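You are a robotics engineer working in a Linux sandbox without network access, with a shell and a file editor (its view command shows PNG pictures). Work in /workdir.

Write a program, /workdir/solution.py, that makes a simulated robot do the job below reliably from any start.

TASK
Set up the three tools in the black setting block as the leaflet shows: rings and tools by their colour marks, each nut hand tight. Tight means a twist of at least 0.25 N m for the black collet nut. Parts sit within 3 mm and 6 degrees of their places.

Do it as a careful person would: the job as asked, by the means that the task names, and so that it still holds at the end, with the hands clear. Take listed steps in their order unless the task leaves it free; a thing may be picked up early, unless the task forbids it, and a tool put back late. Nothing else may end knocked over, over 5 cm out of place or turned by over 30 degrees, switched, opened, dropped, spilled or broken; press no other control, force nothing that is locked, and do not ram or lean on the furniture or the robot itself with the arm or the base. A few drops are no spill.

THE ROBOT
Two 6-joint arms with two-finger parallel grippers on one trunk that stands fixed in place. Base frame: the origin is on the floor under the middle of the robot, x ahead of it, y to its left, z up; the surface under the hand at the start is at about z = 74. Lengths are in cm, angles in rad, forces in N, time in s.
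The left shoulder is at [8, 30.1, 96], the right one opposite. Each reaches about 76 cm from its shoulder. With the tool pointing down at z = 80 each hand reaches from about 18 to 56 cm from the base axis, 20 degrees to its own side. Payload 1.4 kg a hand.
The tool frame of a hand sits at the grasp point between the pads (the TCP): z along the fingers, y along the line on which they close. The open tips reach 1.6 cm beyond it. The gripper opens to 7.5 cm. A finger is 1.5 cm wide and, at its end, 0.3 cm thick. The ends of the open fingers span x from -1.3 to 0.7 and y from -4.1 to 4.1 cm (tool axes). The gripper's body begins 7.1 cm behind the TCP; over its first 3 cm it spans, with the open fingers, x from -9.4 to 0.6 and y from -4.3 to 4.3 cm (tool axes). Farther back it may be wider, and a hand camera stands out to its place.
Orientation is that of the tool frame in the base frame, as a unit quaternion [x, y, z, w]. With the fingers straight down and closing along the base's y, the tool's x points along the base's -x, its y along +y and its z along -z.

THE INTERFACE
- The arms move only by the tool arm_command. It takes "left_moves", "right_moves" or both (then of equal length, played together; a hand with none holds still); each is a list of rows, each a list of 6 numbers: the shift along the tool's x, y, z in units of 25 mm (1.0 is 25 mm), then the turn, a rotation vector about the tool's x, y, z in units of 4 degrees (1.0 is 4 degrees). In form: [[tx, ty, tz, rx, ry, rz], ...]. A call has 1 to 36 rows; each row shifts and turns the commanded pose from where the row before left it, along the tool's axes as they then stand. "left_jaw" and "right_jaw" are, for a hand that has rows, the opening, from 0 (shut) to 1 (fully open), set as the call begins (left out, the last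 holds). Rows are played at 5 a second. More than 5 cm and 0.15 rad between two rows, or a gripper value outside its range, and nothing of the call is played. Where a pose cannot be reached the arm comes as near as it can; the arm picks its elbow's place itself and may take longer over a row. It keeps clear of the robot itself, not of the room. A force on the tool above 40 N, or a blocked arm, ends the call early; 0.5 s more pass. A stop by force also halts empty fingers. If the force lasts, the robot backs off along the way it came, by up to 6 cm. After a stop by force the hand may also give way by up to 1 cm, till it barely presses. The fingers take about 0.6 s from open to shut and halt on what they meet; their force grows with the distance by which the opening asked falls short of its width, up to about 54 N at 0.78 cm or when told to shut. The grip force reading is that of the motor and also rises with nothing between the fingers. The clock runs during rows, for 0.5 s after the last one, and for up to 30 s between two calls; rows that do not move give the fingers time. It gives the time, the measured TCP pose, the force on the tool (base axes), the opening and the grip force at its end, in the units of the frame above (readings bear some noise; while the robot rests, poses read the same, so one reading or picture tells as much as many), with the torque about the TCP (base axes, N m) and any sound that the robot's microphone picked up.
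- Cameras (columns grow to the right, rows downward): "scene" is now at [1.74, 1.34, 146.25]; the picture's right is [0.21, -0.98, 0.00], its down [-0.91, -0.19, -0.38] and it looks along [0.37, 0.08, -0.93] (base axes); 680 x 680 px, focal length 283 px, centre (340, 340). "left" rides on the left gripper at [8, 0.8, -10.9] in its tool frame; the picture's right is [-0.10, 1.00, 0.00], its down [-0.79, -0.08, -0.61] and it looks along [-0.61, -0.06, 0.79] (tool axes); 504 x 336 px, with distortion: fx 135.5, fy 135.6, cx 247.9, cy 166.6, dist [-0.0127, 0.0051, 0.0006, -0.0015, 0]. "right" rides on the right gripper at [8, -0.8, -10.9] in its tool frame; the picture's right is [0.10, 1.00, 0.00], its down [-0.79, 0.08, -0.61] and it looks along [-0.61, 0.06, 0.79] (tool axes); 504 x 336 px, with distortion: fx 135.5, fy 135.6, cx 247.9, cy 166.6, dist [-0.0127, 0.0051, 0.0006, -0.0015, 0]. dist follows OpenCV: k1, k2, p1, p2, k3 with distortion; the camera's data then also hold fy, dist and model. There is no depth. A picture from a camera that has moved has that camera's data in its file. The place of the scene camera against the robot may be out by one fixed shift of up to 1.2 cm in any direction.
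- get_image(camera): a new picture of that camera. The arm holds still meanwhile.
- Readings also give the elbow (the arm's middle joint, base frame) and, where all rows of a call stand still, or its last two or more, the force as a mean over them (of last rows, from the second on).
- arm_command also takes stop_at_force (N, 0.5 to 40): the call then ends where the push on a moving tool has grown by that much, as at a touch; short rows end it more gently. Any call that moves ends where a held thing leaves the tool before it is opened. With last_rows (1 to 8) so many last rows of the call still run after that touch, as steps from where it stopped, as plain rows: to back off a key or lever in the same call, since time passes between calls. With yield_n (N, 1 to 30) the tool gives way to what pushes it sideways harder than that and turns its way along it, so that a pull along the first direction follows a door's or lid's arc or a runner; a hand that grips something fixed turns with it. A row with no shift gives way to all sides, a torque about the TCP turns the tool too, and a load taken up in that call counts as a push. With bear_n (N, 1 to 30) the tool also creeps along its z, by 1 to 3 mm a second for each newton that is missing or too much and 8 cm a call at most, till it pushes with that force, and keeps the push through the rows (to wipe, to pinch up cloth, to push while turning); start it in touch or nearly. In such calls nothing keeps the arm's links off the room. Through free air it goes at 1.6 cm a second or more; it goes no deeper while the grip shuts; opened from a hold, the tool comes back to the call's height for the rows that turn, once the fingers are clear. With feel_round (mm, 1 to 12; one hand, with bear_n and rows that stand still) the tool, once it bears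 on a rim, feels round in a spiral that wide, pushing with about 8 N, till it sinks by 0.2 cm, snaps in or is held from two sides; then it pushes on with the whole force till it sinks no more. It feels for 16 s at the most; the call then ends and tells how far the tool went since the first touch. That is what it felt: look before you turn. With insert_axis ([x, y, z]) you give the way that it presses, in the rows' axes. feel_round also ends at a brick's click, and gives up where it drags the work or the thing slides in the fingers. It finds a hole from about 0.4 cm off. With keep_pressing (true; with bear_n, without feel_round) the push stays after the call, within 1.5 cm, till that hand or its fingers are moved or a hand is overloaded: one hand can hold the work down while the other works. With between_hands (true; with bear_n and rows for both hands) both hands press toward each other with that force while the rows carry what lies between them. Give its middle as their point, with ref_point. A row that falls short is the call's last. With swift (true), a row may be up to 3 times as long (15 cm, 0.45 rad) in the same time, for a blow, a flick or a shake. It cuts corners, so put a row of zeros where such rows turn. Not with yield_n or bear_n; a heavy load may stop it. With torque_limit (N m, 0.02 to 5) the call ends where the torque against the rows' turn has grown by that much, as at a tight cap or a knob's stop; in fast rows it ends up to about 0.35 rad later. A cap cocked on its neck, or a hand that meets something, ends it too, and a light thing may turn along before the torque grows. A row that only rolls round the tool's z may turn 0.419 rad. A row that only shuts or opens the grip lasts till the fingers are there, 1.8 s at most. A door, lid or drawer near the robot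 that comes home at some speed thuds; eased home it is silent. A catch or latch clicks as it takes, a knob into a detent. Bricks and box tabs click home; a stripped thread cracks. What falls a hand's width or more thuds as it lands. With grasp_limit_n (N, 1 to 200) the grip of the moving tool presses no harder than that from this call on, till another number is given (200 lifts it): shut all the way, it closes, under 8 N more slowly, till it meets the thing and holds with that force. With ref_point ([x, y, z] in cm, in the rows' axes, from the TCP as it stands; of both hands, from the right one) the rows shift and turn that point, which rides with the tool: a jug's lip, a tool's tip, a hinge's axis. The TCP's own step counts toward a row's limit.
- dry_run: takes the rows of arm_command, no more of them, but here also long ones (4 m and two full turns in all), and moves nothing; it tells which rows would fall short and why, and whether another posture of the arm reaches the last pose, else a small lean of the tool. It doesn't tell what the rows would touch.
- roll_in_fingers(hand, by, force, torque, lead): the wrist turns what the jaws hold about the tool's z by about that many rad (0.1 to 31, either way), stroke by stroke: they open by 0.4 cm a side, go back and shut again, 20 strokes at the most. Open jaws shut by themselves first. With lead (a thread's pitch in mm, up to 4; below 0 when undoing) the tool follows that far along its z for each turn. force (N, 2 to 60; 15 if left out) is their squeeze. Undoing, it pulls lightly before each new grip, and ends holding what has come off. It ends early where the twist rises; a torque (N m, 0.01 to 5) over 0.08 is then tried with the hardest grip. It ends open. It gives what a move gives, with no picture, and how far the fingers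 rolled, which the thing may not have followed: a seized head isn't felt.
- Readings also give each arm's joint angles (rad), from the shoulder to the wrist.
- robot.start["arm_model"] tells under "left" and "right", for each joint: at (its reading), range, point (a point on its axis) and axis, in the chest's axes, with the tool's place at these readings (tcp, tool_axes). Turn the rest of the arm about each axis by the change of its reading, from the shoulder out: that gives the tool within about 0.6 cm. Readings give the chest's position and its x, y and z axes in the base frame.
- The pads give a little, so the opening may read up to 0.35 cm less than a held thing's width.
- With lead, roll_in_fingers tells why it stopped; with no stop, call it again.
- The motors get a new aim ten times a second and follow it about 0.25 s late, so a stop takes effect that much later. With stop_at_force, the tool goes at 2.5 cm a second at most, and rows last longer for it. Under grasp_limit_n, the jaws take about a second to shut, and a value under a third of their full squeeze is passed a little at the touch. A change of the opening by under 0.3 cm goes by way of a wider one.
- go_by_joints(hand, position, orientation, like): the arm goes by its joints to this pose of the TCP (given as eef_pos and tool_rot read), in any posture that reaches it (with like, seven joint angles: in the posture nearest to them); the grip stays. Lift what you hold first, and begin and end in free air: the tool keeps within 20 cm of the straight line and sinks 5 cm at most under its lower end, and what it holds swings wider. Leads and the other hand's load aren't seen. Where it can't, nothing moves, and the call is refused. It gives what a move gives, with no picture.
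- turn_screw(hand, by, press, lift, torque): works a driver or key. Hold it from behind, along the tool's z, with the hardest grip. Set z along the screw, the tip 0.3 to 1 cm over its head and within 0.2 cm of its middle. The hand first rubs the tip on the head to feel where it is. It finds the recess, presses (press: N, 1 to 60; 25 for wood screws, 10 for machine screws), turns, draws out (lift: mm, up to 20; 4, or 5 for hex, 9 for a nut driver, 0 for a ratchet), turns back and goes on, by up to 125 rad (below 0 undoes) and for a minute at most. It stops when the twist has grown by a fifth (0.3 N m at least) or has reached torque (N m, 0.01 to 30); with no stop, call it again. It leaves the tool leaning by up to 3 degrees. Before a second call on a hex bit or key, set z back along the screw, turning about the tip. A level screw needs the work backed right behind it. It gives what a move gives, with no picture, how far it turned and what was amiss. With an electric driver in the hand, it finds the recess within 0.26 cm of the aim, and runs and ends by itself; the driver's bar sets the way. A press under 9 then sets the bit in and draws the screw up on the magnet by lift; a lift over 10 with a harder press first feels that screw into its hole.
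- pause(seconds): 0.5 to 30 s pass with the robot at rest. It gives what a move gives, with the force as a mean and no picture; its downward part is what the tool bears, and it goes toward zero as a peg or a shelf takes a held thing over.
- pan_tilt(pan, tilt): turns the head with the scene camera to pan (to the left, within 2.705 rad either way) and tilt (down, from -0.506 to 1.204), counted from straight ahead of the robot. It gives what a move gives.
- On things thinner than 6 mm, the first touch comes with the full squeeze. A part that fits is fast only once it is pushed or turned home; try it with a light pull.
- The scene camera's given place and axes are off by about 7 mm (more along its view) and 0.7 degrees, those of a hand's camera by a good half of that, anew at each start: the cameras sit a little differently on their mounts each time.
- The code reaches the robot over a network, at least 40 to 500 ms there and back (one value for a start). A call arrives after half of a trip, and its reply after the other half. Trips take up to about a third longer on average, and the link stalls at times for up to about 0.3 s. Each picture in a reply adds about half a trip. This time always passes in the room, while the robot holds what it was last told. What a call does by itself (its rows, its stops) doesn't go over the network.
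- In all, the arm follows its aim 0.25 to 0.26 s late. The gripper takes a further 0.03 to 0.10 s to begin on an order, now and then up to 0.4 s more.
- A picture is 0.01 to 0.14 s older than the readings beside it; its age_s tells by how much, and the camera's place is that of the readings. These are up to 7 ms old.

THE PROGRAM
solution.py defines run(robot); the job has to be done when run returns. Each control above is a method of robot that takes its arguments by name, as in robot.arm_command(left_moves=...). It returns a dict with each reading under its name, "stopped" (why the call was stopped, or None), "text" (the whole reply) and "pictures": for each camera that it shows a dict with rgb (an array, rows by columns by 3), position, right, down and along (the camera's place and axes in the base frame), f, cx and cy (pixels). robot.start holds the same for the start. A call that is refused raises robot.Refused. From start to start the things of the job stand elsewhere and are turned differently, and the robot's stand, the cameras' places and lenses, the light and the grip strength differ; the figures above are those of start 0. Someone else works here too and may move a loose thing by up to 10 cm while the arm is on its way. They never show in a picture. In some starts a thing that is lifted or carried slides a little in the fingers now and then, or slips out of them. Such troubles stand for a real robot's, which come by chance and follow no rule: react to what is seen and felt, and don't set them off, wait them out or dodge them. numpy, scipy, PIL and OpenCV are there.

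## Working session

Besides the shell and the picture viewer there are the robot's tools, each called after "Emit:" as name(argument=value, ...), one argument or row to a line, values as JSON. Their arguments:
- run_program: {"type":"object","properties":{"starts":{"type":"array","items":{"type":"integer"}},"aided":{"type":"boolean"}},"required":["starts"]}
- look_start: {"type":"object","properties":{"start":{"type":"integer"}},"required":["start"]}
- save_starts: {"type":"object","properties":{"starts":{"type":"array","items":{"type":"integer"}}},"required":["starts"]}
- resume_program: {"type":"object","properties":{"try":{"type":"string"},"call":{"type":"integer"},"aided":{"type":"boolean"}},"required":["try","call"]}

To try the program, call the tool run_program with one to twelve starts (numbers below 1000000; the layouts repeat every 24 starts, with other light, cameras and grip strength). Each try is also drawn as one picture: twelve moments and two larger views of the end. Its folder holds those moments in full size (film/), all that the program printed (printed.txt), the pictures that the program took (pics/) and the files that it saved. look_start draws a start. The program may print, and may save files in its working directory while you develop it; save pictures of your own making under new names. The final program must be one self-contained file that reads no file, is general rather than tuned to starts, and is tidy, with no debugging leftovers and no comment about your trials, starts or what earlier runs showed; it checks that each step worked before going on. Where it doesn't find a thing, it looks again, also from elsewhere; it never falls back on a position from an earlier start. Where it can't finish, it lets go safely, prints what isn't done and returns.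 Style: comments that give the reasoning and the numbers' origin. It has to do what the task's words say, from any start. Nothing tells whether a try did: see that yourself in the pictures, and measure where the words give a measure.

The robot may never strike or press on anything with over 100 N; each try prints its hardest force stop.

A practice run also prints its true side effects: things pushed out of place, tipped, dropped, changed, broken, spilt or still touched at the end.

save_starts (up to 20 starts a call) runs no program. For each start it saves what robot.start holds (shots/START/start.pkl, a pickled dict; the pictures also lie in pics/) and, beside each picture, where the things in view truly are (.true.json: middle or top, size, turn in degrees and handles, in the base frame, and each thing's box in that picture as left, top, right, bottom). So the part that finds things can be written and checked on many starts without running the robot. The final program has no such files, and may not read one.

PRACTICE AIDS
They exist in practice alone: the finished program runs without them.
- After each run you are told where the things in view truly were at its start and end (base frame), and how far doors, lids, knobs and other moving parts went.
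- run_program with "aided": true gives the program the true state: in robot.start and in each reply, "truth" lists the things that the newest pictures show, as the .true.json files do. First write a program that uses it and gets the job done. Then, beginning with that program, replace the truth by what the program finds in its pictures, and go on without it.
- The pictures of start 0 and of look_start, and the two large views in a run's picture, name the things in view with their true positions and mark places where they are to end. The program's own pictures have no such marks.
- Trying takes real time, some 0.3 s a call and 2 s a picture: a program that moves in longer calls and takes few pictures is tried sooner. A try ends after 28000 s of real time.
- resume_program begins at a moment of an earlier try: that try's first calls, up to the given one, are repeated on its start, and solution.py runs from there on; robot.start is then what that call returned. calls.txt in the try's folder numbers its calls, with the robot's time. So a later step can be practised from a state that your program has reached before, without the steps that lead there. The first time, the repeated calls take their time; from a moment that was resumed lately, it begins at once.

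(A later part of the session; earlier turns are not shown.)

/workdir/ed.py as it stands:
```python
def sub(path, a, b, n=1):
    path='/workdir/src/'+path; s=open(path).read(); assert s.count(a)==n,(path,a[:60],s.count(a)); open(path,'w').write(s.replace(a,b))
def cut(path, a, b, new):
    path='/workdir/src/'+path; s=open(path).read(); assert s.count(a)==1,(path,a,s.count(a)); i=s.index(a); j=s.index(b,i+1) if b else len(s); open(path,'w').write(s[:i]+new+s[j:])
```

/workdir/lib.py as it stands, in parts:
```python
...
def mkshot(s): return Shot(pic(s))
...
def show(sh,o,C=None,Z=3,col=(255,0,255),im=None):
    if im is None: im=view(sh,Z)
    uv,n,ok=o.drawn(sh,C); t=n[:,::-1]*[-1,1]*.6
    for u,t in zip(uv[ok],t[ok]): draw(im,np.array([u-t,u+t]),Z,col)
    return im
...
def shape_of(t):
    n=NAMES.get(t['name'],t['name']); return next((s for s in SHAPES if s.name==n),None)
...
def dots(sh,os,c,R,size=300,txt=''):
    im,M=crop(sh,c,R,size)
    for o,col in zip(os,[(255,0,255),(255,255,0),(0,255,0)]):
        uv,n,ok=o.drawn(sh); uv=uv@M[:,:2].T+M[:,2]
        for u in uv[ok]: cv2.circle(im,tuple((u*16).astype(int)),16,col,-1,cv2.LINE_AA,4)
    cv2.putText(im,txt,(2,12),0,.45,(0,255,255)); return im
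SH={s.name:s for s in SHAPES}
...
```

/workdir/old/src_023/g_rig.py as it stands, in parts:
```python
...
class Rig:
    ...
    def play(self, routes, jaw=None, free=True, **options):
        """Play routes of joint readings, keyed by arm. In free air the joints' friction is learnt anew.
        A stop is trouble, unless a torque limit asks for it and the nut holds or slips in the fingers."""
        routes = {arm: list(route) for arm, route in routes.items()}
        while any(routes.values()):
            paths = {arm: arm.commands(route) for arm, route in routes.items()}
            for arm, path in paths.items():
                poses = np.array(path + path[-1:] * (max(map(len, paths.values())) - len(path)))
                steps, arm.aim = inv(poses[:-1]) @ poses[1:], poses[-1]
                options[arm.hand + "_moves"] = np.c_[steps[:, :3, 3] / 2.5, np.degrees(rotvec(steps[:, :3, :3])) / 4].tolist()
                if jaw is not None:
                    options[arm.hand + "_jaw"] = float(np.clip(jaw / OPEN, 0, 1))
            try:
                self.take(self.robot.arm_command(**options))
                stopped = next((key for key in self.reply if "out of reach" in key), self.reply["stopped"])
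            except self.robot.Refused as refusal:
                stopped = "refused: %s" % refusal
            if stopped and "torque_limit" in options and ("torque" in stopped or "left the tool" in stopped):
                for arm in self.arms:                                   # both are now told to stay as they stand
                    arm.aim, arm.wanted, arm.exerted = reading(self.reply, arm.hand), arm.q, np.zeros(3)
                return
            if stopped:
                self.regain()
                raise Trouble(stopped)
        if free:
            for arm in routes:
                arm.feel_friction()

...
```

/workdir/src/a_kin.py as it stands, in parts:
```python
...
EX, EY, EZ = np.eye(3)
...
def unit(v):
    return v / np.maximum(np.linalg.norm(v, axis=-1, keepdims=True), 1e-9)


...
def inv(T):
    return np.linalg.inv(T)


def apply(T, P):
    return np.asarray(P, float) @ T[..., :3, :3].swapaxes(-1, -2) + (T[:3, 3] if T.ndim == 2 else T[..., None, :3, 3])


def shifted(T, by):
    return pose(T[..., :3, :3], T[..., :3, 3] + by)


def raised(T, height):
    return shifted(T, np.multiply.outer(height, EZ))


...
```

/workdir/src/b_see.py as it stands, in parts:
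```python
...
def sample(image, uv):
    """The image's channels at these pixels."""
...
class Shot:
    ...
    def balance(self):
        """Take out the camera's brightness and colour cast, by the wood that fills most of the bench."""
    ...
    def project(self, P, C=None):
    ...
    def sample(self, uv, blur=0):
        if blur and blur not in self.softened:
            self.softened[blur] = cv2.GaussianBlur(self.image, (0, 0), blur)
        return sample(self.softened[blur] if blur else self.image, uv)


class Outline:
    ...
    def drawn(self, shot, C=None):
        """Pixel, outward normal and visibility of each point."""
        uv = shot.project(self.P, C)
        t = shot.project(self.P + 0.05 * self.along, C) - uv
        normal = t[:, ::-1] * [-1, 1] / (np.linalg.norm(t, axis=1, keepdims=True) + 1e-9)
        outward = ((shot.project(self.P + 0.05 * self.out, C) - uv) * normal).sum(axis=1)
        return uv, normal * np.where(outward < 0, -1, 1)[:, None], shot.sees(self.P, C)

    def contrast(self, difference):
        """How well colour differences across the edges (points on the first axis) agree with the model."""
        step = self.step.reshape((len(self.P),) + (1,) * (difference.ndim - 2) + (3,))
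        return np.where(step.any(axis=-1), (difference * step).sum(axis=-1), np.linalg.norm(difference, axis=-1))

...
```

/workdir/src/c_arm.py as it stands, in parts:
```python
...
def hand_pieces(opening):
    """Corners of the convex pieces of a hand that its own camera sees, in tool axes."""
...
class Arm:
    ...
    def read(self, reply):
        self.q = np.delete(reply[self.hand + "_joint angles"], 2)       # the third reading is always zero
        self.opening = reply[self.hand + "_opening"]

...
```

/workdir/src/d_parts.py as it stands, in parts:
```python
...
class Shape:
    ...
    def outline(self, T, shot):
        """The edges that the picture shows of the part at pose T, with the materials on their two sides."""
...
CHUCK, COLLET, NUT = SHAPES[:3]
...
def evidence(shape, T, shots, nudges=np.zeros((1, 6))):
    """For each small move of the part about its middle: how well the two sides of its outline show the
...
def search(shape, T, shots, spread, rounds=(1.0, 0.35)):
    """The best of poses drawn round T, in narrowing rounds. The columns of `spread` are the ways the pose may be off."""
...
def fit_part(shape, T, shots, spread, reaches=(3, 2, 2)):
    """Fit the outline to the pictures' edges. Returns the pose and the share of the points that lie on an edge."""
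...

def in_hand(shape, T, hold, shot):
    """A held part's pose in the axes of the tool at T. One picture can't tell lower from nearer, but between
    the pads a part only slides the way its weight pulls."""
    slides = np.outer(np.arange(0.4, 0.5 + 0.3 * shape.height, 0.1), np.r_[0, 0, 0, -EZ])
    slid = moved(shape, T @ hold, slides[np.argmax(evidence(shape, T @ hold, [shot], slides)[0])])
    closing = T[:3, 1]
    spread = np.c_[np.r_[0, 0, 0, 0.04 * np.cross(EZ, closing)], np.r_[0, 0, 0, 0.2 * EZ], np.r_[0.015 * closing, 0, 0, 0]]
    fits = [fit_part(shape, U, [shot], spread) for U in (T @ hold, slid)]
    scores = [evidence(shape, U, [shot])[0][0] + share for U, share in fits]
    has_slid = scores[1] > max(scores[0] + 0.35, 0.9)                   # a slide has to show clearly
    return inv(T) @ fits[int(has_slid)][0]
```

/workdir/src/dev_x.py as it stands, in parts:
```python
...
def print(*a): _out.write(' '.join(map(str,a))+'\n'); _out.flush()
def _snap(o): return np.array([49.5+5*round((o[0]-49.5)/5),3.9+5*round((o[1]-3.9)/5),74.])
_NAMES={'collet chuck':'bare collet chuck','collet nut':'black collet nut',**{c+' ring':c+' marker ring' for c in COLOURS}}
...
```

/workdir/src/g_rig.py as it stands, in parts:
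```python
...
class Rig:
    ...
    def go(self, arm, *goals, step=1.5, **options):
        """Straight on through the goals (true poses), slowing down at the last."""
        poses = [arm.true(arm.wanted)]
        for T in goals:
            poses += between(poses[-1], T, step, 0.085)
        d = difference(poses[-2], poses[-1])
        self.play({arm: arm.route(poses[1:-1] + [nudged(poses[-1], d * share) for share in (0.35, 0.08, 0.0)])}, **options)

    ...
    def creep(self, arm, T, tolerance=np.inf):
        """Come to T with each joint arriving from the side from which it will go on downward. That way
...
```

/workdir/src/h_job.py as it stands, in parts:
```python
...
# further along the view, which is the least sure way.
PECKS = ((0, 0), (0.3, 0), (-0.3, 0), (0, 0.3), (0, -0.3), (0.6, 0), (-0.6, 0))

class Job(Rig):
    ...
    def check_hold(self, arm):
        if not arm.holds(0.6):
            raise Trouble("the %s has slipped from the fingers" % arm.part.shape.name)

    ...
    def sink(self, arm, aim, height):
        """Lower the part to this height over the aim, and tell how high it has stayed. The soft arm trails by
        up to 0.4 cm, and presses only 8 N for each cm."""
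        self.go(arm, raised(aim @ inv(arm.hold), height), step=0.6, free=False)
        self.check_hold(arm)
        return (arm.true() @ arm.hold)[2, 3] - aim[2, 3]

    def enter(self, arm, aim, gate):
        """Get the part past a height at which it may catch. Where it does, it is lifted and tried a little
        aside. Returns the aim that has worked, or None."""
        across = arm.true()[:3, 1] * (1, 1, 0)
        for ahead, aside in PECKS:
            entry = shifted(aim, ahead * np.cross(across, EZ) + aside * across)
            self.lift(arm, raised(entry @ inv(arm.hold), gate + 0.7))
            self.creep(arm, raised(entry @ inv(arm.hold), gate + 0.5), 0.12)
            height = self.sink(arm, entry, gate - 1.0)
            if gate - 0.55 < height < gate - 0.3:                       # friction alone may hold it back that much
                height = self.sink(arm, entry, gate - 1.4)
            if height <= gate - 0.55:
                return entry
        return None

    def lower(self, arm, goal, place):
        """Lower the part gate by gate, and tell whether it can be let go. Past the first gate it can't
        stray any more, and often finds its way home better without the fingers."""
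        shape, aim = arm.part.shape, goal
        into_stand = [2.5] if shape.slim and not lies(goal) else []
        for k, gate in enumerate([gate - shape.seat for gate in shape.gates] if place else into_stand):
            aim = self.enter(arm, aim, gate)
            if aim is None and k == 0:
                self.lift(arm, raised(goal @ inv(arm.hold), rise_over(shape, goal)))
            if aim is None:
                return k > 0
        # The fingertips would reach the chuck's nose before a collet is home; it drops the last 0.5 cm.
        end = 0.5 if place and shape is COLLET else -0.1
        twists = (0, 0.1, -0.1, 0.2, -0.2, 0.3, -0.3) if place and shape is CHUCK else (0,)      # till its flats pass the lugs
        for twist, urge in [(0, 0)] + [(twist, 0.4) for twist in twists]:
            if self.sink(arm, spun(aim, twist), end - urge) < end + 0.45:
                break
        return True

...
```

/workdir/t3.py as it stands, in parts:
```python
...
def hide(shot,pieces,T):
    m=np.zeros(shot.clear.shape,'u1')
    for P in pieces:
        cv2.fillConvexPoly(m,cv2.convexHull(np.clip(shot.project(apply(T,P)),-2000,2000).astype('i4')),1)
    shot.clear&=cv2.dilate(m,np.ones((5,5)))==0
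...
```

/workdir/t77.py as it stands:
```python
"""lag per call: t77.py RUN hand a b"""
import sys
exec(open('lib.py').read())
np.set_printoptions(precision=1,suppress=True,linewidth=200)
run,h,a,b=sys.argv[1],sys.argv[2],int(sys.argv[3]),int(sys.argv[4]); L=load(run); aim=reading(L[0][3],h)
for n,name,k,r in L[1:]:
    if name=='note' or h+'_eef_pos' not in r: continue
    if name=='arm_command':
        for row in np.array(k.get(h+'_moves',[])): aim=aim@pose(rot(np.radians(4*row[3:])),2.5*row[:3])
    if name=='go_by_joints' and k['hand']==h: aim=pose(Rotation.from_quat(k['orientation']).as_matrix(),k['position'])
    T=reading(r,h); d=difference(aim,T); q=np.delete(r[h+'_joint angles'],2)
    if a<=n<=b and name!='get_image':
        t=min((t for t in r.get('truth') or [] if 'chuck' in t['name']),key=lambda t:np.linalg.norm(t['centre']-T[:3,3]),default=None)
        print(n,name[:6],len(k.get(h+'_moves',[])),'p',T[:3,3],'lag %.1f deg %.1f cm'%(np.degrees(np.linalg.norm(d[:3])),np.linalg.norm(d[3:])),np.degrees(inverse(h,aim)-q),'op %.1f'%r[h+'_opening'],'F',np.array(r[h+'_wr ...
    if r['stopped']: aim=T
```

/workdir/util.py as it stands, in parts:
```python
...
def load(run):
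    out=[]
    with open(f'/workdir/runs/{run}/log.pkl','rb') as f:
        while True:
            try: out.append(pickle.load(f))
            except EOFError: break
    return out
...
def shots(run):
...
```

```bash
cd /workdir && grep -a -v "locate share\|at grasp" runs/032_start212/out.txt | awk '/ 283  583.5/{f=1} f' | grep -v " 29[389] \| 30[0-5] " | head -22 | cut -c1-170; python3 t77.py 032_start212 left 284 293 | cut -c1-170;  python3 t77.py 032_start212 left 305 318 | cut -c1-170
```

```text
 283  583.5   lifted op 3.89 true-est [ 0.08 -0.   -0.21] tilt 0/0 dyaw -3
 287  594.4   inhand d [ 0.   -0.01  0.05] true-est [ 0.07 -0.15 -1.31] tilt 1/0 dyaw -3
 292  604.9     crept 4 [ 0.31 -0.51  0.93]
 306  632.0     down cmd -0.50 foot [ 0.46 -0.58  1.61] F [ 3.3 -1.4 -2.2] true-est [-0.47  0.41 -1.5 ] tilt 1/1 dyaw -12
 307  635.3     down cmd -0.50 foot [ 0.47 -1.23  2.39] F [-2.9  1.2 -3.6] true-est [-0.44  1.15 -2.27] tilt 2/3 dyaw 15
Looking again: the collet chuck has slipped from the fingers
 307  635.3 WITHDRAW stops so far: 2 []
Looking again: stopped in row 8 (left hand): the force on the tool passed its limit at 40 N (the readings are from after the stop); the commanded pose is now the measured
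 310  640.9 WITHDRAW stops so far: 3, the hardest at 40 N []
Looking again: stopped in row 6 (left hand): the force on the tool passed its limit at 40 N (the readings are from after the stop); the commanded pose is now the measured
 313  645.0 WITHDRAW stops so far: 4, the hardest at 40 N []
Looking again: stopped in row 6 (left hand): the force on the tool passed its limit at 40 N (the readings are from after the stop); the commanded pose is now the measured
 316  649.0 WITHDRAW stops so far: 5, the hardest at 40 N []
 321  663.8   PUT true-est [-0.58  9.61 -5.4 ] tilt 0/0 dyaw -1
 342  696.9 SURVEY origin [54.8 -1.  74. ] lacking ['green ring'] lying [] cpu 54 mem 361
 342  696.9 FETCH collet chuck [41.35 32.11 74.  ] left lean 48 head -57 cost 1.1 -> green 
 346  714.3   seen score 2.72 moved [-0.21  0.26  0.  ] true-est [ 0.16 -0.17  0.01] tilt 0/0 dyaw -2
 348  719.1     crept 1 [-0.06  0.12 -0.05]
 350  722.7   lifted op 3.91 true-est [ 0.1   0.02 -0.16] tilt 0/0 dyaw -1
 354  733.4   inhand d [ 0.02 -0.04 -0.17] true-est [ 0.   -0.19 -0.08] tilt 0/0 dyaw -1
 359  743.9     crept 4 [ 0.03 -0.05 -0.04]
 360  745.6     down cmd 2.00 foot [ 0.13 -0.18  3.16] F [1.5 0.2 1.2] true-est [ 0.1  -0.05 -0.05] tilt 0/0 dyaw -2
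284 arm_co 32 p [ 52.1 -11.7  90.2] lag 10.0 deg 6.4 cm [-0.2 -2.2 -2.8 -4.9 -1.5 -0.3] op 3.9 F [-8.9  6.5 -7.8] ([52.4, -11.6, 85.1], 0) 
285 arm_co 4 p [ 54.2 -11.1  89. ] lag 10.3 deg 6.3 cm [-0.1 -2.2 -2.1 -6.  -1.5 -0.2] op 3.9 F [-7.5  6.  -6.9] ([54.4, -11.1, 83.8], 0) 
286 arm_co 7 p [ 54.5 -11.1  89.2] lag 9.9 deg 6.0 cm [ 0.2 -1.9 -2.1 -6.1 -0.7  0.4] op 3.9 F [-1.   1.5 -6.2] ([55.0, -10.8, 84.0], 1) 
288 arm_co 4 p [ 54.3 -11.8  88.3] lag 9.7 deg 5.3 cm [ 0.2 -1.8 -0.8 -7.1 -1.6  0.1] op 3.9 F [-1.8  2.7 -3.2] ([54.8, -11.4, 83.1], 1) 
289 arm_co 7 p [ 54.4 -11.9  88.2] lag 9.1 deg 5.0 cm [ 0.2 -1.7 -0.8 -6.8 -0.3  0.2] op 3.9 F [-1.2  2.7 -3.8] ([54.8, -11.6, 83.1], 1) 
290 arm_co 7 p [ 54.4 -12.   88.2] lag 8.1 deg 4.1 cm [ 0.2 -1.3 -0.4 -6.3  0.2 -0.1] op 3.9 F [-0.4  0.8  0. ] ([54.9, -11.7, 83.1], 0) 
291 arm_co 7 p [ 54.4 -12.   88.2] lag 6.9 deg 3.2 cm [ 0.2 -0.9  0.2 -6.   0.6 -0.1] op 3.9 F [1.  0.7 2.3] ([54.8, -11.7, 83.1], 0) 
292 arm_co 7 p [ 54.5 -12.1  88.2] lag 4.9 deg 2.1 cm [ 0.1 -0.4  0.1 -4.4  0.9 -0.6] op 3.9 F [-1.2  0.8  1.6] ([54.9, -11.8, 83.2], 2) 
293 arm_co 7 p [ 54.8 -12.1  88.1] lag 3.0 deg 1.2 cm [ 0.1  1.2  0.4 -3.5  1.6 -1.5] op 3.9 F [-7.8  5.8  3. ] ([55.0, -12.0, 83.2], 4) 
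305 arm_co 7 p [ 54.5 -11.5  85.1] lag 9.6 deg 4.3 cm [-0.4 -1.2 -0.8 -5.5 -3.  -2.9] op 3.9 F [-2.3 -0.5 -3.5] ([54.4, -11.2, 80.0], 1) 
306 arm_co 8 p [ 54.3 -12.1  85.4] lag 8.6 deg 5.1 cm [ 0.4 -2.7 -0.1 -5.3  2.4  2. ] op 3.8 F [ 3.3 -1.4 -2.2] ([54.4, -11.2, 80.0], 1) 
307 arm_co 10 p [ 54.7 -12.4  86. ] lag 5.2 deg 3.1 cm [-0.6 -0.7 -1.6 -2.4 -1.4 -0.7] op 2.9 F [-2.9  1.2 -3.6] ([54.4, -11.0, 80.0], 2) 
308 arm_co 30 p [ 54.5 -12.   86.2] lag 12.1 deg 45.8 cm [-54.9 -46.8  66.5  13.2 -21.7 -49.8] op 2.9 F [-8.6  4.7 -4.7] ([54.4, -10.8, 80.2], 6) s are from after the sto
309 go_by_ 0 p [ 54.6 -12.   86.4] lag 7.8 deg 6.0 cm [-0.1 -3.8 -1.2 -2.9 -1.4  0.1] op 2.9 F [ 2.5 -3.  -5.8] ([54.4, -10.8, 80.2], 6) 
310 go_by_ 0 p [ 54.5 -12.1  86.4] lag 7.8 deg 6.0 cm [-0.1 -3.7 -1.3 -2.8 -1.4  0.1] op 2.9 F [ 7.  -5.7 -6. ] ([54.4, -10.8, 80.2], 6) 
311 arm_co 28 p [ 54.5 -12.   86.2] lag 11.9 deg 45.8 cm [-54.9 -46.4  65.7  13.9 -22.  -49.8] op 2.9 F [-8.9  5.1 -4.6] ([54.4, -10.8, 80.2], 6) s are from after the sto
312 go_by_ 0 p [ 54.5 -12.   86.4] lag 8.1 deg 6.1 cm [-0.1 -3.8 -1.1 -3.2 -1.4  0.2] op 2.9 F [-1.5 -0.9 -7. ] ([54.4, -10.8, 80.2], 6) 
313 go_by_ 0 p [ 54.5 -12.   86.4] lag 8.0 deg 6.1 cm [-0.1 -3.8 -1.1 -3.2 -1.4  0.2] op 2.9 F [ 1.9 -2.8 -7.5] ([54.4, -10.8, 80.2], 6) 
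314 arm_co 28 p [ 54.5 -12.   86.2] lag 11.7 deg 45.8 cm [-55.  -45.8  64.3  15.1 -22.4 -49.8] op 2.9 F [-7.8  4.1 -6.2] ([54.4, -10.8, 80.2], 6) s are from after the sto
315 go_by_ 0 p [ 54.5 -12.1  86.4] lag 8.2 deg 6.2 cm [-0.1 -3.8 -1.2 -3.  -1.4 -0.1] op 2.9 F [-3.   0.6 -5.6] ([54.4, -10.9, 80.2], 6) 
316 go_by_ 0 p [ 54.5 -12.1  86.4] lag 8.1 deg 6.1 cm [-0.1 -3.8 -1.2 -3.  -1.4 -0.1] op 2.9 F [ 2.  -1.7 -7. ] ([54.4, -10.9, 80.2], 6) 
317 arm_co 28 p [41.2 32.6 87.1] lag 5.6 deg 2.8 cm [-0.3 -1.  -2.1 -0.  -4.5 -0.4] op 2.9 F [-3.1 -2.8 -7.3] ([40.8, 32.7, 82.0], 7) 
318 arm_co 11 p [42.1 31.4 84. ] lag 2.9 deg 1.1 cm [ 0.1  1.1  0.3 -3.7  0.2 -0.7] op 2.8 F [-2.6  0.3  5.1] ([41.3, 32.1, 79.0], 3) 
```

```bash
cd /workdir && cat > t83.py <<'E'
"""collect in-hand looks"""
import sys,re
exec(open('lib.py').read())
out=[]
for f in sorted(glob.glob('runs/02[3567]_*/out.txt')+glob.glob('runs/03[02]_*/out.txt')):
    run=f.split('/')[1]; L=load(run); notes={n:k for n,name,k,r in L if name=='note' and 'C' in k and k.get('held')}
    for s in shots(run):
        if s['n'] in notes and s['truth'] and s['n']<700:
            k=notes[s['n']]; shape=SH[k['held']]; U=k['T']@k['hold']; off=np.array([49.5+5*round((k['origin'][0]-49.5)/5),3.9+5*round((k['origin'][1]-3.9)/5),74.])-k['origin']; m=apply(U,shape.height/2*EZ)
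            t=min((t for t in s['truth'] if shape_of(t) is shape),key=lambda t:np.linalg.norm(t['centre']-off-m),default=None)
            if t is None or U[2,2]<.9: continue
            out.append(dict(run=run,n=s['n'],name=k['held'],k={a:k[a] for a in('C','T','opening','origin','hold')},pic={a:b for a,b in s.items() if a not in('truth','last')},err=t['centre']-off-m,tilt=t['tilt']))
pickle.dump(out,open('tmp/inh.pkl','wb'))
C=[o for o in out if o['name']=='collet chuck']; print(len(out),len(C),[(o['run'][4:],o['n'],o['err'].round(1)[2]) for o in C if o['err'][2]<-.5])
ims=[]
for o in [o for o in C if o['err'][2]<-.6][:4]+C[3::23][:4]:
    k=o['k']; sh=mkshot(o['pic']); sh.C=k['C']; sh.hide(apply(k['T'],P) for P in hand_pieces(k['opening'])); sh.balance(); U=k['T']@k['hold']
    ims.append(dots(sh,[CHUCK.outline(shifted(U,o['err']*EZ),sh)[0]],apply(U,6.5*EZ),5.5,300,'%s %d %.1f'%(o['run'][4:],o['n'],o['err'][2])))
cv2.imwrite('tmp/a.png',np.vstack([np.hstack(ims[:4]),np.hstack(ims[-4:])]))
E
python3 t83.py
```

```text
487 127 [('start79', 110, np.float64(-1.1)), ('start79', 126, np.float64(-2.2)), ('start120', 105, np.float64(-0.8)), ('start123', 126, np.float64(-0.6)), ('start128', 180, np.float64(-0.8)), ('start212', 147, np.float64(-0.5)), ('start212', 287, np.float64(-1.3)), ('start212', 374, np.float64(-0.5))]
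```

View /workdir/tmp/a.png

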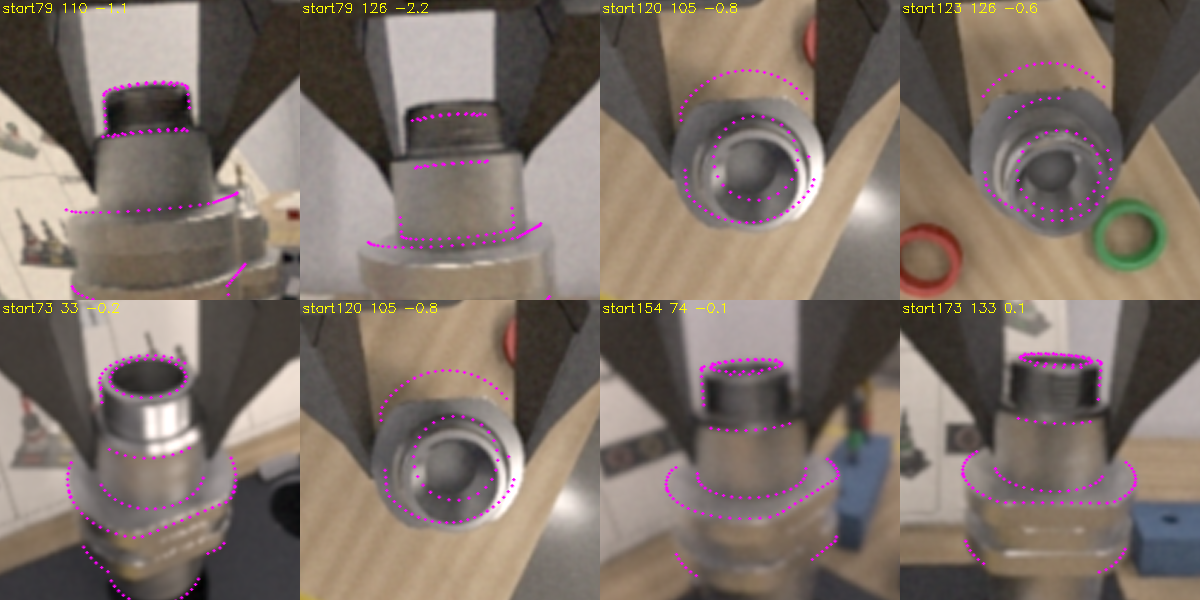

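```bash
cd /workdir && awk '/    def match/,/^def robust_fit/' src/b_see.py | head -34; cat > t84.py <<'E'
"""score curves over slide for held parts"""
import sys,time
exec(open('lib.py').read())
D=[o for o in pickle.load(open('tmp/inh.pkl','rb')) if o['tilt']<6]; out=[]; Z=np.arange(-2.4,2.41,.1); t0=time.time()
for o in D[int(sys.argv[1])::2]:
    k=o['k']; shape=SH[o['name']]; U=k['T']@k['hold']
    if abs((k['hold'][:3,2])[2])<.4 or shape is not CHUCK: continue
    sh=mkshot(o['pic']); sh.C=k['C']; sh.hide(apply(k['T'],P) for P in hand_pieces(k['opening'])); sh.balance()
    U=raised(U,o['err'][2] if o['err'][2]<-.45 else 0); rows=[]
    for z in Z:
        V=raised(U,z); ol,sides=shape.outline(V,sh); h=apply(inv(V),ol.P)[:,2]; uv,n,ok=ol.drawn(sh); tang=np.abs(n@unit(sh.project(V[:3,3]+9*EZ)-sh.project(V[:3,3]+8*EZ)))
        a,b=np.log(sh.sample(uv-1.5*n)+.06),np.log(sh.sample(uv+1.5*n)+.06); g=np.minimum(np.abs(a-b).mean(1)/.4,1)
        f=lambda m:(g*tang)[m].sum()/max(tang[m].sum(),5)
        rows.append((evidence(shape,V,[sh])[0][0],f(h>-1),f(h>7.9),f(h>9.5),f((h>5)&(h<7.9))))
    out.append((o['run'],o['n'],np.degrees(np.arccos(-k['T'][2,2])),np.array(rows)))
pickle.dump(out,open('tmp/curves%s.pkl'%sys.argv[1],'wb')); print(len(out),time.time()-t0)
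E
python3 t84.py 0 & python3 t84.py 1; wait; cat > t85.py <<'E'
import pickle,numpy as np
np.set_printoptions(precision=2,suppress=True,linewidth=200)
D=pickle.load(open('tmp/curves0.pkl','rb'))+pickle.load(open('tmp/curves1.pkl','rb')); Z=np.arange(-2.4,2.41,.1); near=abs(Z)<.35; far=abs(Z)>.65
for name,w in(('ev',(1,0,0,0,0)),('all',(0,1,0,0,0)),('upper',(0,0,1,0,0)),('top',(0,0,0,1,0)),('mid',(0,0,0,0,1)),('ev+all',(1,1,0,0,0)),('ev+up',(1,0,1,0,0)),('ev+top',(1,0,0,1,0)),('ev+top+mid',(1,0,0,.5,.5))):
    m=np.array([((r@w)[near].max()-(r@w)[far&(Z<0)].max(),(r@w)[near].max()-(r@w)[far&(Z>0)].max(),lean) for _,_,lean,r in D])
    print('%-11s'%name,'margin vs lower',np.percentile(m[:,0],[0,3,10,50]),'vs higher',np.percentile(m[:,1],[0,3,10,25,50]),'lean>40',np.percentile(m[m[:,2]>40,1],[0,10,50]))
E
python3 t85.py
```

```text
    def match(self, shot, C, reach):
        """The strongest fitting edge within `reach` px across each point: indices, pixels, normals."""
        uv, normal, ok = self.drawn(shot, C)
        offsets = np.arange(-reach - 1, reach + 1.01, 0.5)
        across = uv[:, None] + offsets[:, None] * normal[:, None]
        side = 0.8 * (normal[:, ::-1] * [-1, 1])[:, None]
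        profile = (shot.sample(across - side) + shot.sample(across) + shot.sample(across + side)) / 3
        g, offsets = self.contrast(profile[:, :-2] - profile[:, 2:]), offsets[1:-1]
        best = np.argmax((g * (1 - 0.3 * (offsets / reach) ** 2))[:, 1:-1], axis=1) + 1
        a, b, c = (g[np.arange(len(g)), best + k] for k in (-1, 0, 1))
        shift = offsets[best] + 0.25 * (a - c) / np.minimum(a - 2 * b + c, -1e-6)
        ok &= (b > 0.03) & (b >= a) & (b >= c)                          # 0.03 is about twice the grain
        return np.nonzero(ok)[0], (uv + shift[:, None] * normal)[ok], normal[ok]


def robust_fit(residuals, x, mean, information, scale, sigma=0.7, rounds=3):
61 33.22771692276001
62 33.90258455276489
ev          margin vs lower [-0.27 -0.16 -0.09  0.24] vs higher [-0.26 -0.16 -0.08  0.05  0.24] lean>40 [-0.26 -0.16 -0.03]
all         margin vs lower [-0.1   0.02  0.12  0.23] vs higher [-0.33  0.02  0.12  0.21  0.26] lean>40 [-0.33  0.12  0.27]
upper       margin vs lower [-0.11 -0.04  0.16  0.29] vs higher [-0.34 -0.08  0.04  0.15  0.29] lean>40 [-0.34  0.2   0.36]
top         margin vs lower [-0.54 -0.1   0.01  0.19] vs higher [-0.71 -0.    0.27  0.4   0.53] lean>40 [-0.71  0.24  0.64]
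mid         margin vs lower [-0.19 -0.16 -0.08  0.05] vs higher [-0.61 -0.52 -0.19 -0.05  0.05] lean>40 [-0.61 -0.53 -0.12]
ev+all      margin vs lower [-0.11 -0.06  0.1   0.51] vs higher [-0.21 -0.1   0.2   0.35  0.57] lean>40 [-0.21 -0.03  0.29]
ev+up       margin vs lower [-0.17 -0.04  0.12  0.6 ] vs higher [-0.27 -0.09  0.22  0.36  0.57] lean>40 [-0.24 -0.06  0.35]
ev+top      margin vs lower [-0.62 -0.32 -0.01  0.51] vs higher [-0.67 -0.1   0.48  0.65  0.85] lean>40 [-0.67  0.1   0.61]
ev+top+mid  margin vs lower [-0.39 -0.13 -0.01  0.45] vs higher [-0.35 -0.14  0.34  0.47  0.68] lean>40 [-0.35  0.    0.4 ]
```

```bash
cd /workdir && sed -i 's/ or shape is not CHUCK: continue/: continue/; s/Z=np.arange(-2.4,2.41,.1)/Z=np.arange(-2.4,2.41,.15)/; s/out.append((o\[.run.\],o\[.n.\],/out.append(((o["run"],o["n"],o["err"].round(1)),o["name"],/' t84.py && (python3 t84.py 0 & python3 t84.py 1; wait); cat > t85.py <<'E'
import pickle,numpy as np
np.set_printoptions(precision=2,suppress=True,linewidth=200)
D=pickle.load(open('tmp/curves0.pkl','rb'))+pickle.load(open('tmp/curves1.pkl','rb')); Z=np.arange(-2.4,2.41,.15); near=abs(Z)<.35; far=abs(Z)>.65
for shape in('chuck','ring','spring','nut','drill','sink','finder'):
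  S=[d for d in D if (d[1].endswith(shape) or d[1].startswith(shape))]
  for name,w in(('ev',(1,0,0,0,0)),('all',(0,1,0,0,0)),('all+.3ev',(.3,1,0,0,0)),('all+ev',(1,1,0,0,0))):
    m=np.array([((r@w)[near].max()-(r@w)[far&(Z<0)].max(),(r@w)[near].max()-(r@w)[far&(Z>0)].max(),lean) for _,_,lean,r in S])
    print(shape,len(S),'%-9s'%name,'vs lower',np.percentile(m[:,0],[0,3,10,50]),'vs higher',np.percentile(m[:,1],[0,3,10,50]),[(S[i][0][0][9:],S[i][0][1],S[i][0][2]) for i in np.argsort(m[:,0])[:2] if m[i,0]<0] if name=='all+.3ev' else '')
E
python3 t85.py
```

```text
240 46.68329095840454
241 48.49121642112732
chuck 123 ev        vs lower [-0.27 -0.16 -0.07  0.24] vs higher [-0.26 -0.15 -0.06  0.25] 
chuck 123 all       vs lower [-0.1   0.02  0.11  0.24] vs higher [-0.33  0.02  0.12  0.27] 
chuck 123 all+.3ev  vs lower [-0.08  0.04  0.17  0.32] vs higher [-0.25 -0.01  0.2   0.36] [('128', 160, array([-0.2,  0.5, -0.3])), ('123', 126, array([ 0.2,  0.6, -0.6]))]
chuck 123 all+ev    vs lower [-0.11 -0.05  0.1   0.51] vs higher [-0.21 -0.08  0.18  0.57] 
ring 116 ev        vs lower [0.4  0.46 0.49 0.67] vs higher [0.42 0.45 0.48 0.67] 
ring 116 all       vs lower [0.1  0.19 0.21 0.3 ] vs higher [0.1  0.22 0.29 0.34] 
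ring 116 all+.3ev  vs lower [0.32 0.4  0.45 0.54] vs higher [0.42 0.49 0.52 0.64] []
ring 116 all+ev    vs lower [0.67 0.78 0.88 1.06] vs higher [0.75 0.88 0.97 1.19] 
spring 80 ev        vs lower [0.03 0.11 0.28 0.52] vs higher [-0.09 -0.07  0.07  0.47] 
spring 80 all       vs lower [0.09 0.11 0.15 0.27] vs higher [0.05 0.07 0.16 0.32] 
spring 80 all+.3ev  vs lower [0.14 0.25 0.33 0.43] vs higher [0.08 0.13 0.24 0.51] []
spring 80 all+ev    vs lower [0.19 0.36 0.63 0.83] vs higher [0.09 0.17 0.29 0.89] 
nut 75 ev        vs lower [-0.    0.29  0.37  0.58] vs higher [0.38 0.42 0.5  0.67] 
nut 75 all       vs lower [0.1  0.19 0.25 0.38] vs higher [-0.02  0.    0.15  0.42] 
nut 75 all+.3ev  vs lower [0.13 0.26 0.43 0.55] vs higher [0.17 0.18 0.39 0.61] []
nut 75 all+ev    vs lower [0.13 0.47 0.74 0.96] vs higher [0.55 0.6  0.82 1.11] 
drill 33 ev        vs lower [0.32 0.52 0.57 0.7 ] vs higher [0.16 0.22 0.24 0.39] 
drill 33 all       vs lower [0.04 0.08 0.16 0.21] vs higher [0.1  0.13 0.18 0.25] 
drill 33 all+.3ev  vs lower [0.29 0.32 0.41 0.5 ] vs higher [0.28 0.3  0.38 0.48] []
drill 33 all+ev    vs lower [0.54 0.75 0.92 1.1 ] vs higher [0.4 0.5 0.6 0.8] 
sink 28 ev        vs lower [0.41 0.41 0.45 0.56] vs higher [0.42 0.45 0.46 0.57] 
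sink 28 all       vs lower [0.19 0.2  0.25 0.37] vs higher [0.19 0.19 0.25 0.35] 
sink 28 all+.3ev  vs lower [0.36 0.38 0.42 0.54] vs higher [0.44 0.44 0.45 0.56] []
sink 28 all+ev    vs lower [0.68 0.7  0.76 0.98] vs higher [0.87 0.87 0.92 1.07] 
finder 26 ev        vs lower [0.51 0.51 0.59 0.72] vs higher [0.33 0.4  0.44 0.49] 
finder 26 all       vs lower [0.21 0.21 0.23 0.29] vs higher [0.28 0.28 0.3  0.4 ] 
finder 26 all+.3ev  vs lower [0.39 0.44 0.48 0.56] vs higher [0.48 0.5  0.53 0.65] []
finder 26 all+ev    vs lower [0.86 0.92 0.98 1.1 ] vs higher [0.75 0.84 0.9  1.02] 
```

```bash
cd /workdir && cp src/d_parts.py tmp/d_old.py && python3 - <<'E'
from ed import *
cut('d_parts.py','def in_hand(',None,'''def contrast(shape, T, shot):
    """How strongly the picture shows the part's level edges, whatever lies on their two sides (0 to 1).
    Steel in the hand takes on any look, but its rims still show."""
    outline, middle = shape.outline(T, shot)[0], apply(T, shape.height / 2 * EZ)
    uv, normal, _ = outline.drawn(shot)
    level = np.abs(normal @ unit(shot.project(middle + EZ) - shot.project(middle)))
    step = np.log((shot.sample(uv + 1.5 * normal) + 0.06) / (shot.sample(uv - 1.5 * normal) + 0.06))
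    return np.minimum(np.abs(step).mean(axis=1) / 0.4, 1) @ level / max(level.sum(), 5)


def in_hand(shape, T, hold, shot):
    """A held part's pose in the axes of the tool at T. One picture can't tell lower from nearer, but between
    the pads a part only slides the way its weight pulls. A slide has to show clearly."""
    slides = np.r_[-0.3:0.31:0.15, 0.6:0.6 + 0.3 * shape.height:0.15]
    poses = raised(T @ hold, -slides)
    scores = [contrast(shape, U, shot) + 0.3 * evidence(shape, U, [shot])[0][0] for U in poses]
    best = np.argmax(scores - 0.08 * (slides > 0.5))
    closing = T[:3, 1]
    spread = np.c_[np.r_[0, 0, 0, 0.04 * np.cross(EZ, closing)], np.r_[0, 0, 0, 0.2 * EZ], np.r_[0.015 * closing, 0, 0, 0]]
    return inv(T) @ fit_part(shape, poses[best] if slides[best] > 0.5 else T @ hold, [shot], spread)[0]
''')
E
cat > t86.py <<'E'
import sys,time
exec(open('lib.py').read())
new=in_hand; s=open('tmp/d_old.py').read(); exec(s[s.index('def in_hand('):]); old=in_hand
np.set_printoptions(precision=2,suppress=True,linewidth=200)
D=[o for o in pickle.load(open('tmp/inh.pkl','rb')) if o['tilt']<6]; out=[]; rng=np.random.default_rng(0)
for o in D[int(sys.argv[1])::2]:
    k=o['k']; shape=SH[o['name']]; U=k['T']@k['hold']
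    sh=mkshot(o['pic']); sh.C=k['C']; sh.hide(apply(k['T'],P) for P in hand_pieces(k['opening'])); sh.balance()
    real=o['err'][2]<-.45; d=rng.uniform(.5,.35+.25*shape.height)
    for kind,up in((('real',0),) if real else (('none',0),('fake',d))):
        out.append((o['name'],kind,[(k['T']@f(shape,k['T'],inv(k['T'])@raised(U,up),sh))[2,3]-U[2,3]-o['err'][2] for f in(old,new)],o['run'],o['n']))
pickle.dump(out,open('tmp/ih%s.pkl'%sys.argv[1],'wb'))
E
python3 t86.py 0 & python3 t86.py 1; wait; python3 - <<'E'
import pickle,numpy as np
D=pickle.load(open('/workdir/tmp/ih0.pkl','rb'))+pickle.load(open('/workdir/tmp/ih1.pkl','rb'))
for shape in('chuck','ring','spring','nut','drill','sink','finder'):
    print(shape,end=' ')
    for kind in('none','fake','real'):
        e=np.array([d[2] for d in D if d[1]==kind and(d[0].endswith(shape) or d[0].startswith(shape))]).reshape(-1,2)
        if len(e): print('|',kind,len(e),'>0.55 old/new',(abs(e)>.55).sum(0),'max',abs(e).max(0).round(1),end=' ')
    print()
print([(d[0],d[1],round(d[2][1],1),d[3][4:],d[4]) for d in D if abs(d[2][1])>.7])
E
```

```text
chuck | none 113 >0.55 old/new [1 2] max [2.3 2.8] | fake 113 >0.55 old/new [52  3] max [2.9 1.5] | real 10 >0.55 old/new [5 3] max [2.1 2.1] 
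ring | none 89 >0.55 old/new [0 0] max [0.2 0.2] | fake 89 >0.55 old/new [0 0] max [0.3 0.3] | real 27 >0.55 old/new [0 0] max [0.3 0.3] 
spring | none 80 >0.55 old/new [0 0] max [0.3 0.3] | fake 80 >0.55 old/new [7 1] max [1.3 1. ] 
nut | none 73 >0.55 old/new [0 0] max [0.2 0.4] | fake 73 >0.55 old/new [3 0] max [0.7 0.3] | real 2 >0.55 old/new [0 0] max [0.1 0.1] 
drill | none 32 >0.55 old/new [0 0] max [0.2 0.2] | fake 32 >0.55 old/new [0 0] max [0.2 0.2] | real 1 >0.55 old/new [0 0] max [0.2 0. ] 
sink | none 28 >0.55 old/new [0 0] max [0.2 0.2] | fake 28 >0.55 old/new [0 0] max [0.2 0.2] 
finder | none 26 >0.55 old/new [0 0] max [0.2 0.2] | fake 26 >0.55 old/new [0 0] max [0.1 0.1] 
[('collet chuck', 'real', np.float64(1.0), 'start120', 105), ('collet chuck', 'none', np.float64(-2.8), 'start128', 160), ('collet chuck', 'fake', np.float64(-1.4), 'start128', 160), ('collet chuck', 'fake', np.float64(1.3), 'start131', 126), ('spring collet', 'fake', np.float64(1.0), 'start156', 38), ('collet chuck', 'real', np.float64(2.1), 'start79', 126), ('collet chuck', 'none', np.float64(-2.3), 'start156', 169), ('collet chuck', 'fake', np.float64(-1.5), 'start156', 169)]
```

```bash
cd /workdir && cat > t87.py <<'E'
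exec(open('lib.py').read())
np.set_printoptions(precision=2,suppress=True,linewidth=220)
ims=[]
for o in pickle.load(open('tmp/inh.pkl','rb')):
    if (o['run'][9:],o['n']) not in(('156',169),('128',160),('79',126),('131',126)): continue
    k=o['k']; shape=SH[o['name']]; U=k['T']@k['hold']; sh=mkshot(o['pic']); sh.C=k['C']; sh.hide(apply(k['T'],P) for P in hand_pieces(k['opening'])); sh.balance()
    slides=np.r_[-0.3:0.31:0.3,0.6:3.5:0.3]; P=raised(U,-slides); print(o['run'],o['err'],np.array([contrast(shape,V,sh)+.3*evidence(shape,V,[sh])[0][0] for V in P]),[len(shape.outline(V,sh)[0].P) for V in P])
    ims.append(dots(sh,[CHUCK.outline(U,sh)[0]],apply(U,5.5*EZ),6.5,300,o['run']))
cv2.imwrite('tmp/a.png',np.hstack(ims))
E
python3 t87.py
```

```text
023_start79 [-2.08 -0.45 -2.2 ] [0.15 0.14 0.35 0.16 0.14 0.12 0.29 0.31 0.36 0.25 0.33 0.2  0.27] [79, 92, 93, 94, 97, 114, 117, 120, 135, 141, 146, 146, 149]
026_start128 [-0.16  0.53 -0.32] [0.31 0.31 0.33 0.33 0.39 0.39 0.4  0.41 0.37 0.39 0.42 0.44 0.44] [67, 74, 75, 73, 79, 87, 94, 92, 92, 95, 93, 95, 95]
026_start131 [-0.53 -0.61 -0.31] [0.49 0.49 0.49 0.47 0.41 0.34 0.31 0.29 0.31 0.33 0.36 0.37 0.38] [68, 68, 73, 76, 79, 87, 92, 91, 95, 94, 94, 95, 95]
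027_start156 [ 0.01 -0.14  2.3 ] [0.35 0.43 0.23 0.2  0.29 0.27 0.28 0.39 0.26 0.22 0.41 0.29 0.22] [163, 168, 173, 179, 173, 187, 193, 195, 199, 203, 199, 200, 199]
```

View /workdir/tmp/a.png

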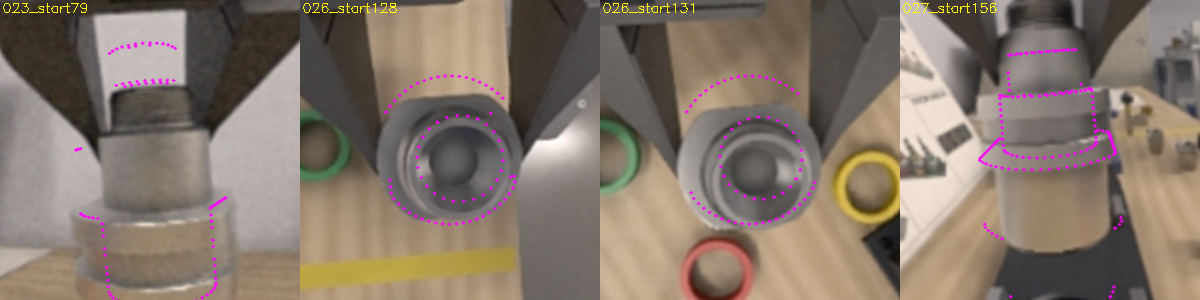

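```bash
cd /workdir && python3 - <<'E'
from ed import *
sub('d_parts.py','''the pads a part only slides the way its weight pulls. A slide has to show clearly."""''','''the pads a part only slides the way its weight pulls. A slide has to show clearly, the more so from straight above."""''')
sub('d_parts.py','''    best = np.argmax(scores - 0.08 * (slides > 0.5))
''','''    sideways = np.linalg.norm(unit(T[:3, 3] - shot.C[:3, 3])[:2])
    best = np.argmax(scores - 0.07 / max(sideways, 0.1) * (slides > 0.5))
''')
sub('h_job.py','''        self.go(arm, raised(aim @ inv(arm.hold), height), step=0.6, free=False)
        self.check_hold(arm)''','''        try:
            self.go(arm, raised(aim @ inv(arm.hold), height), step=0.6, free=False)
        except Trouble as trouble:
            if "blocked" not in str(trouble):   # far out, the sag under a chuck may pass for that, and only sets it down
                raise
        self.check_hold(arm)''')
sub('h_job.py','''    def enter(self, arm, aim, gate):
        """Get the part past a height at which it may catch. Where it does, it is lifted and tried a little
        aside. Returns the aim that has worked, or None."""''','''    def enter(self, arm, aim, gate, free):
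        """Get the part past a height at which it may catch. Where it does, it is lifted and tried a little
        aside. Creeping takes room, so it is only done while the part is free. Returns the aim that has worked, or None."""''')
sub('h_job.py','''            self.creep(arm, raised(entry @ inv(arm.hold), gate + 0.5), 0.12)
''','''            if free:
                self.creep(arm, raised(entry @ inv(arm.hold), gate + 0.5), 0.12)
''')
sub('h_job.py','self.enter(arm, aim, gate)','self.enter(arm, aim, gate, free=k == 0)')
sub('h_job.py','((0, 0), (0.3, 0), (-0.3, 0), (0, 0.3), (0, -0.3), (0.6, 0), (-0.6, 0))','((0, 0), (-0.3, 0), (0.3, 0), (0, 0.3), (0, -0.3), (-0.6, 0), (0.6, 0))')
E
sed -i 's/49\.5+5\*round((o\[0\]-49\.5)/49.4+5*round((o[0]-49.4)/' src/dev_x.py; grep -c "49.4" src/dev_x.py; python3 t86.py 0 & python3 t86.py 1; wait; python3 - <<'E'
import pickle,numpy as np
D=pickle.load(open('/workdir/tmp/ih0.pkl','rb'))+pickle.load(open('/workdir/tmp/ih1.pkl','rb'))
print([(d[0],d[1],float(round(d[2][1],1)),d[3][4:],d[4]) for d in D if abs(d[2][1])>.6])
E
grep -a "down cmd" runs/02[67]*/out.txt runs/03[02]*/out.txt | grep "dyaw" | awk '{f=$1; c=$6} c=="-0.50"{n[f]++} END{for(k in n) printf "%s:%d ",k,n[k]}' | sed 's/runs.//g; s/.out.txt://g'
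```

```text
1
[('collet chuck', 'real', 1.0, 'start120', 105), ('collet chuck', 'real', 0.7, 'start123', 126), ('collet chuck', 'fake', 1.0, 'start128', 160), ('collet chuck', 'fake', 2.5, 'start131', 126), ('spring collet', 'fake', 1.0, 'start156', 38), ('collet chuck', 'real', 2.1, 'start79', 126), ('collet chuck', 'none', -2.3, 'start156', 169), ('collet chuck', 'fake', -1.5, 'start156', 169), ('collet chuck', 'fake', 2.2, 'start212', 272)]
026_start123:2 030_start189:7 030_start173:2 027_start159:2 030_start183:7 027_start153:1 026_start131:1 027_start157:2 032_start214:2 027_start161:5 032_start48:6 026_start120:1 030_start187:1 030_start186:12 027_start156:1 032_start199:2 027_start154:1 032_start212:16 
```

```bash
cd /workdir && python3 - <<'E'
import re,glob,numpy as np,collections
Y=[]
for f in sorted(glob.glob('runs/02[3567]_*/out.txt')+glob.glob('runs/03[02]_*/out.txt')):
    for s in open(f,errors='ignore').read().split('FETCH ')[1:]:
        h=s.split('\n')[0]
        if not h.startswith('collet chuck') or not re.search('-> (red|yellow|green)',h): continue
        s=s.split('WITHDRAW')[0]; D=re.findall(r'down cmd (-0\S+) foot \[(.*?)\] F .*?true-est \[(.*?)\] tilt (\d+)/\d+ dyaw (\S+)',s)
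        if D: Y.append(abs(float(D[0][4])))
        if len(D)>2: print(f.split('/')[1][4:],re.search(r'lean \d+',h).group(0),'dyaw',D[0][4],' '.join('%.1f/%.1f'%(float(d[1].split()[2]),float(d[1].split()[2])+float(d[2].split()[2])) for d in D),re.findall(r'standing collet chuck dz (\S+)',s))
print(sorted(collections.Counter(Y).items()))
E
```

```text
start77 lean 18 dyaw -4 0.5/0.5 0.5/0.5 0.0/0.0 ['-0.05']
start77 lean 30 dyaw -0 0.8/0.8 0.4/0.4 0.2/0.0 ['-0.03']
start79 lean 57 dyaw 4 1.5/0.7 1.5/0.7 1.4/0.7 1.2/0.3 1.1/0.3 1.2/0.2 1.1/0.1 1.2/0.1 2.1/0.8 2.1/0.8 2.2/0.9 2.0/0.6 2.3/1.0 1.5/0.1 1.5/0.1 1.6/0.0 []
start80 lean 18 dyaw 6 0.5/0.6 0.4/0.6 0.6/0.7 -0.1/0.0 ['0.02']
start159 lean 33 dyaw -1 1.3/1.7 0.7/1.0 0.1/0.6 []
start161 lean 18 dyaw -5 0.4/0.5 0.5/0.5 -0.0/0.1 ['-0.09']
start161 lean 57 dyaw 4 1.0/0.7 1.0/0.7 0.8/0.5 0.2/0.2 ['-0.02']
start173 lean 30 dyaw 0 0.8/0.7 0.4/0.4 0.2/0.1 ['-0.01']
start183 lean 57 dyaw 4 1.6/1.3 1.4/1.3 1.4/1.3 1.3/1.3 1.5/1.3 1.3/1.4 1.5/1.5 1.7/1.8 ['-0.10']
start186 lean 18 dyaw 4 0.6/0.5 0.6/0.5 0.7/0.5 0.4/0.1 0.4/0.1 0.4/0.1 0.4/0.0 0.5/0.0 ['-0.10']
start186 lean 39 dyaw 0 1.0/0.9 0.9/0.9 1.1/0.9 0.9/0.7 0.8/0.5 0.3/0.2 ['-0.12']
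start189 lean 30 dyaw -1 0.8/0.9 0.7/0.6 0.4/0.3 0.4/0.3 0.4/0.3 0.5/0.3 0.4/0.1 0.4/0.1 ['-0.10']
start212 lean 48 dyaw -3 1.5/0.2 1.5/0.1 1.3/0.1 1.5/0.1 1.4/0.1 1.6/0.1 1.6/0.1 2.4/0.1 []
start212 lean 48 dyaw -3 1.1/1.1 0.6/0.6 0.5/0.3 0.7/0.4 0.3/0.1 0.5/0.2 0.3/0.0 0.4/0.1 ['-0.17']
start214 lean 48 dyaw 2 0.5/0.6 0.4/0.5 0.2/0.3 ['-0.01']
start48 lean 18 dyaw 3 0.4/0.5 0.4/0.5 0.4/0.5 -0.1/0.1 ['-0.06']
start48 lean 18 dyaw 6 0.5/0.6 0.5/0.6 0.5/0.6 0.0/0.0 ['-0.20']
[(0.0, 37), (1.0, 38), (2.0, 15), (3.0, 8), (4.0, 6), (5.0, 1), (6.0, 2)]
```

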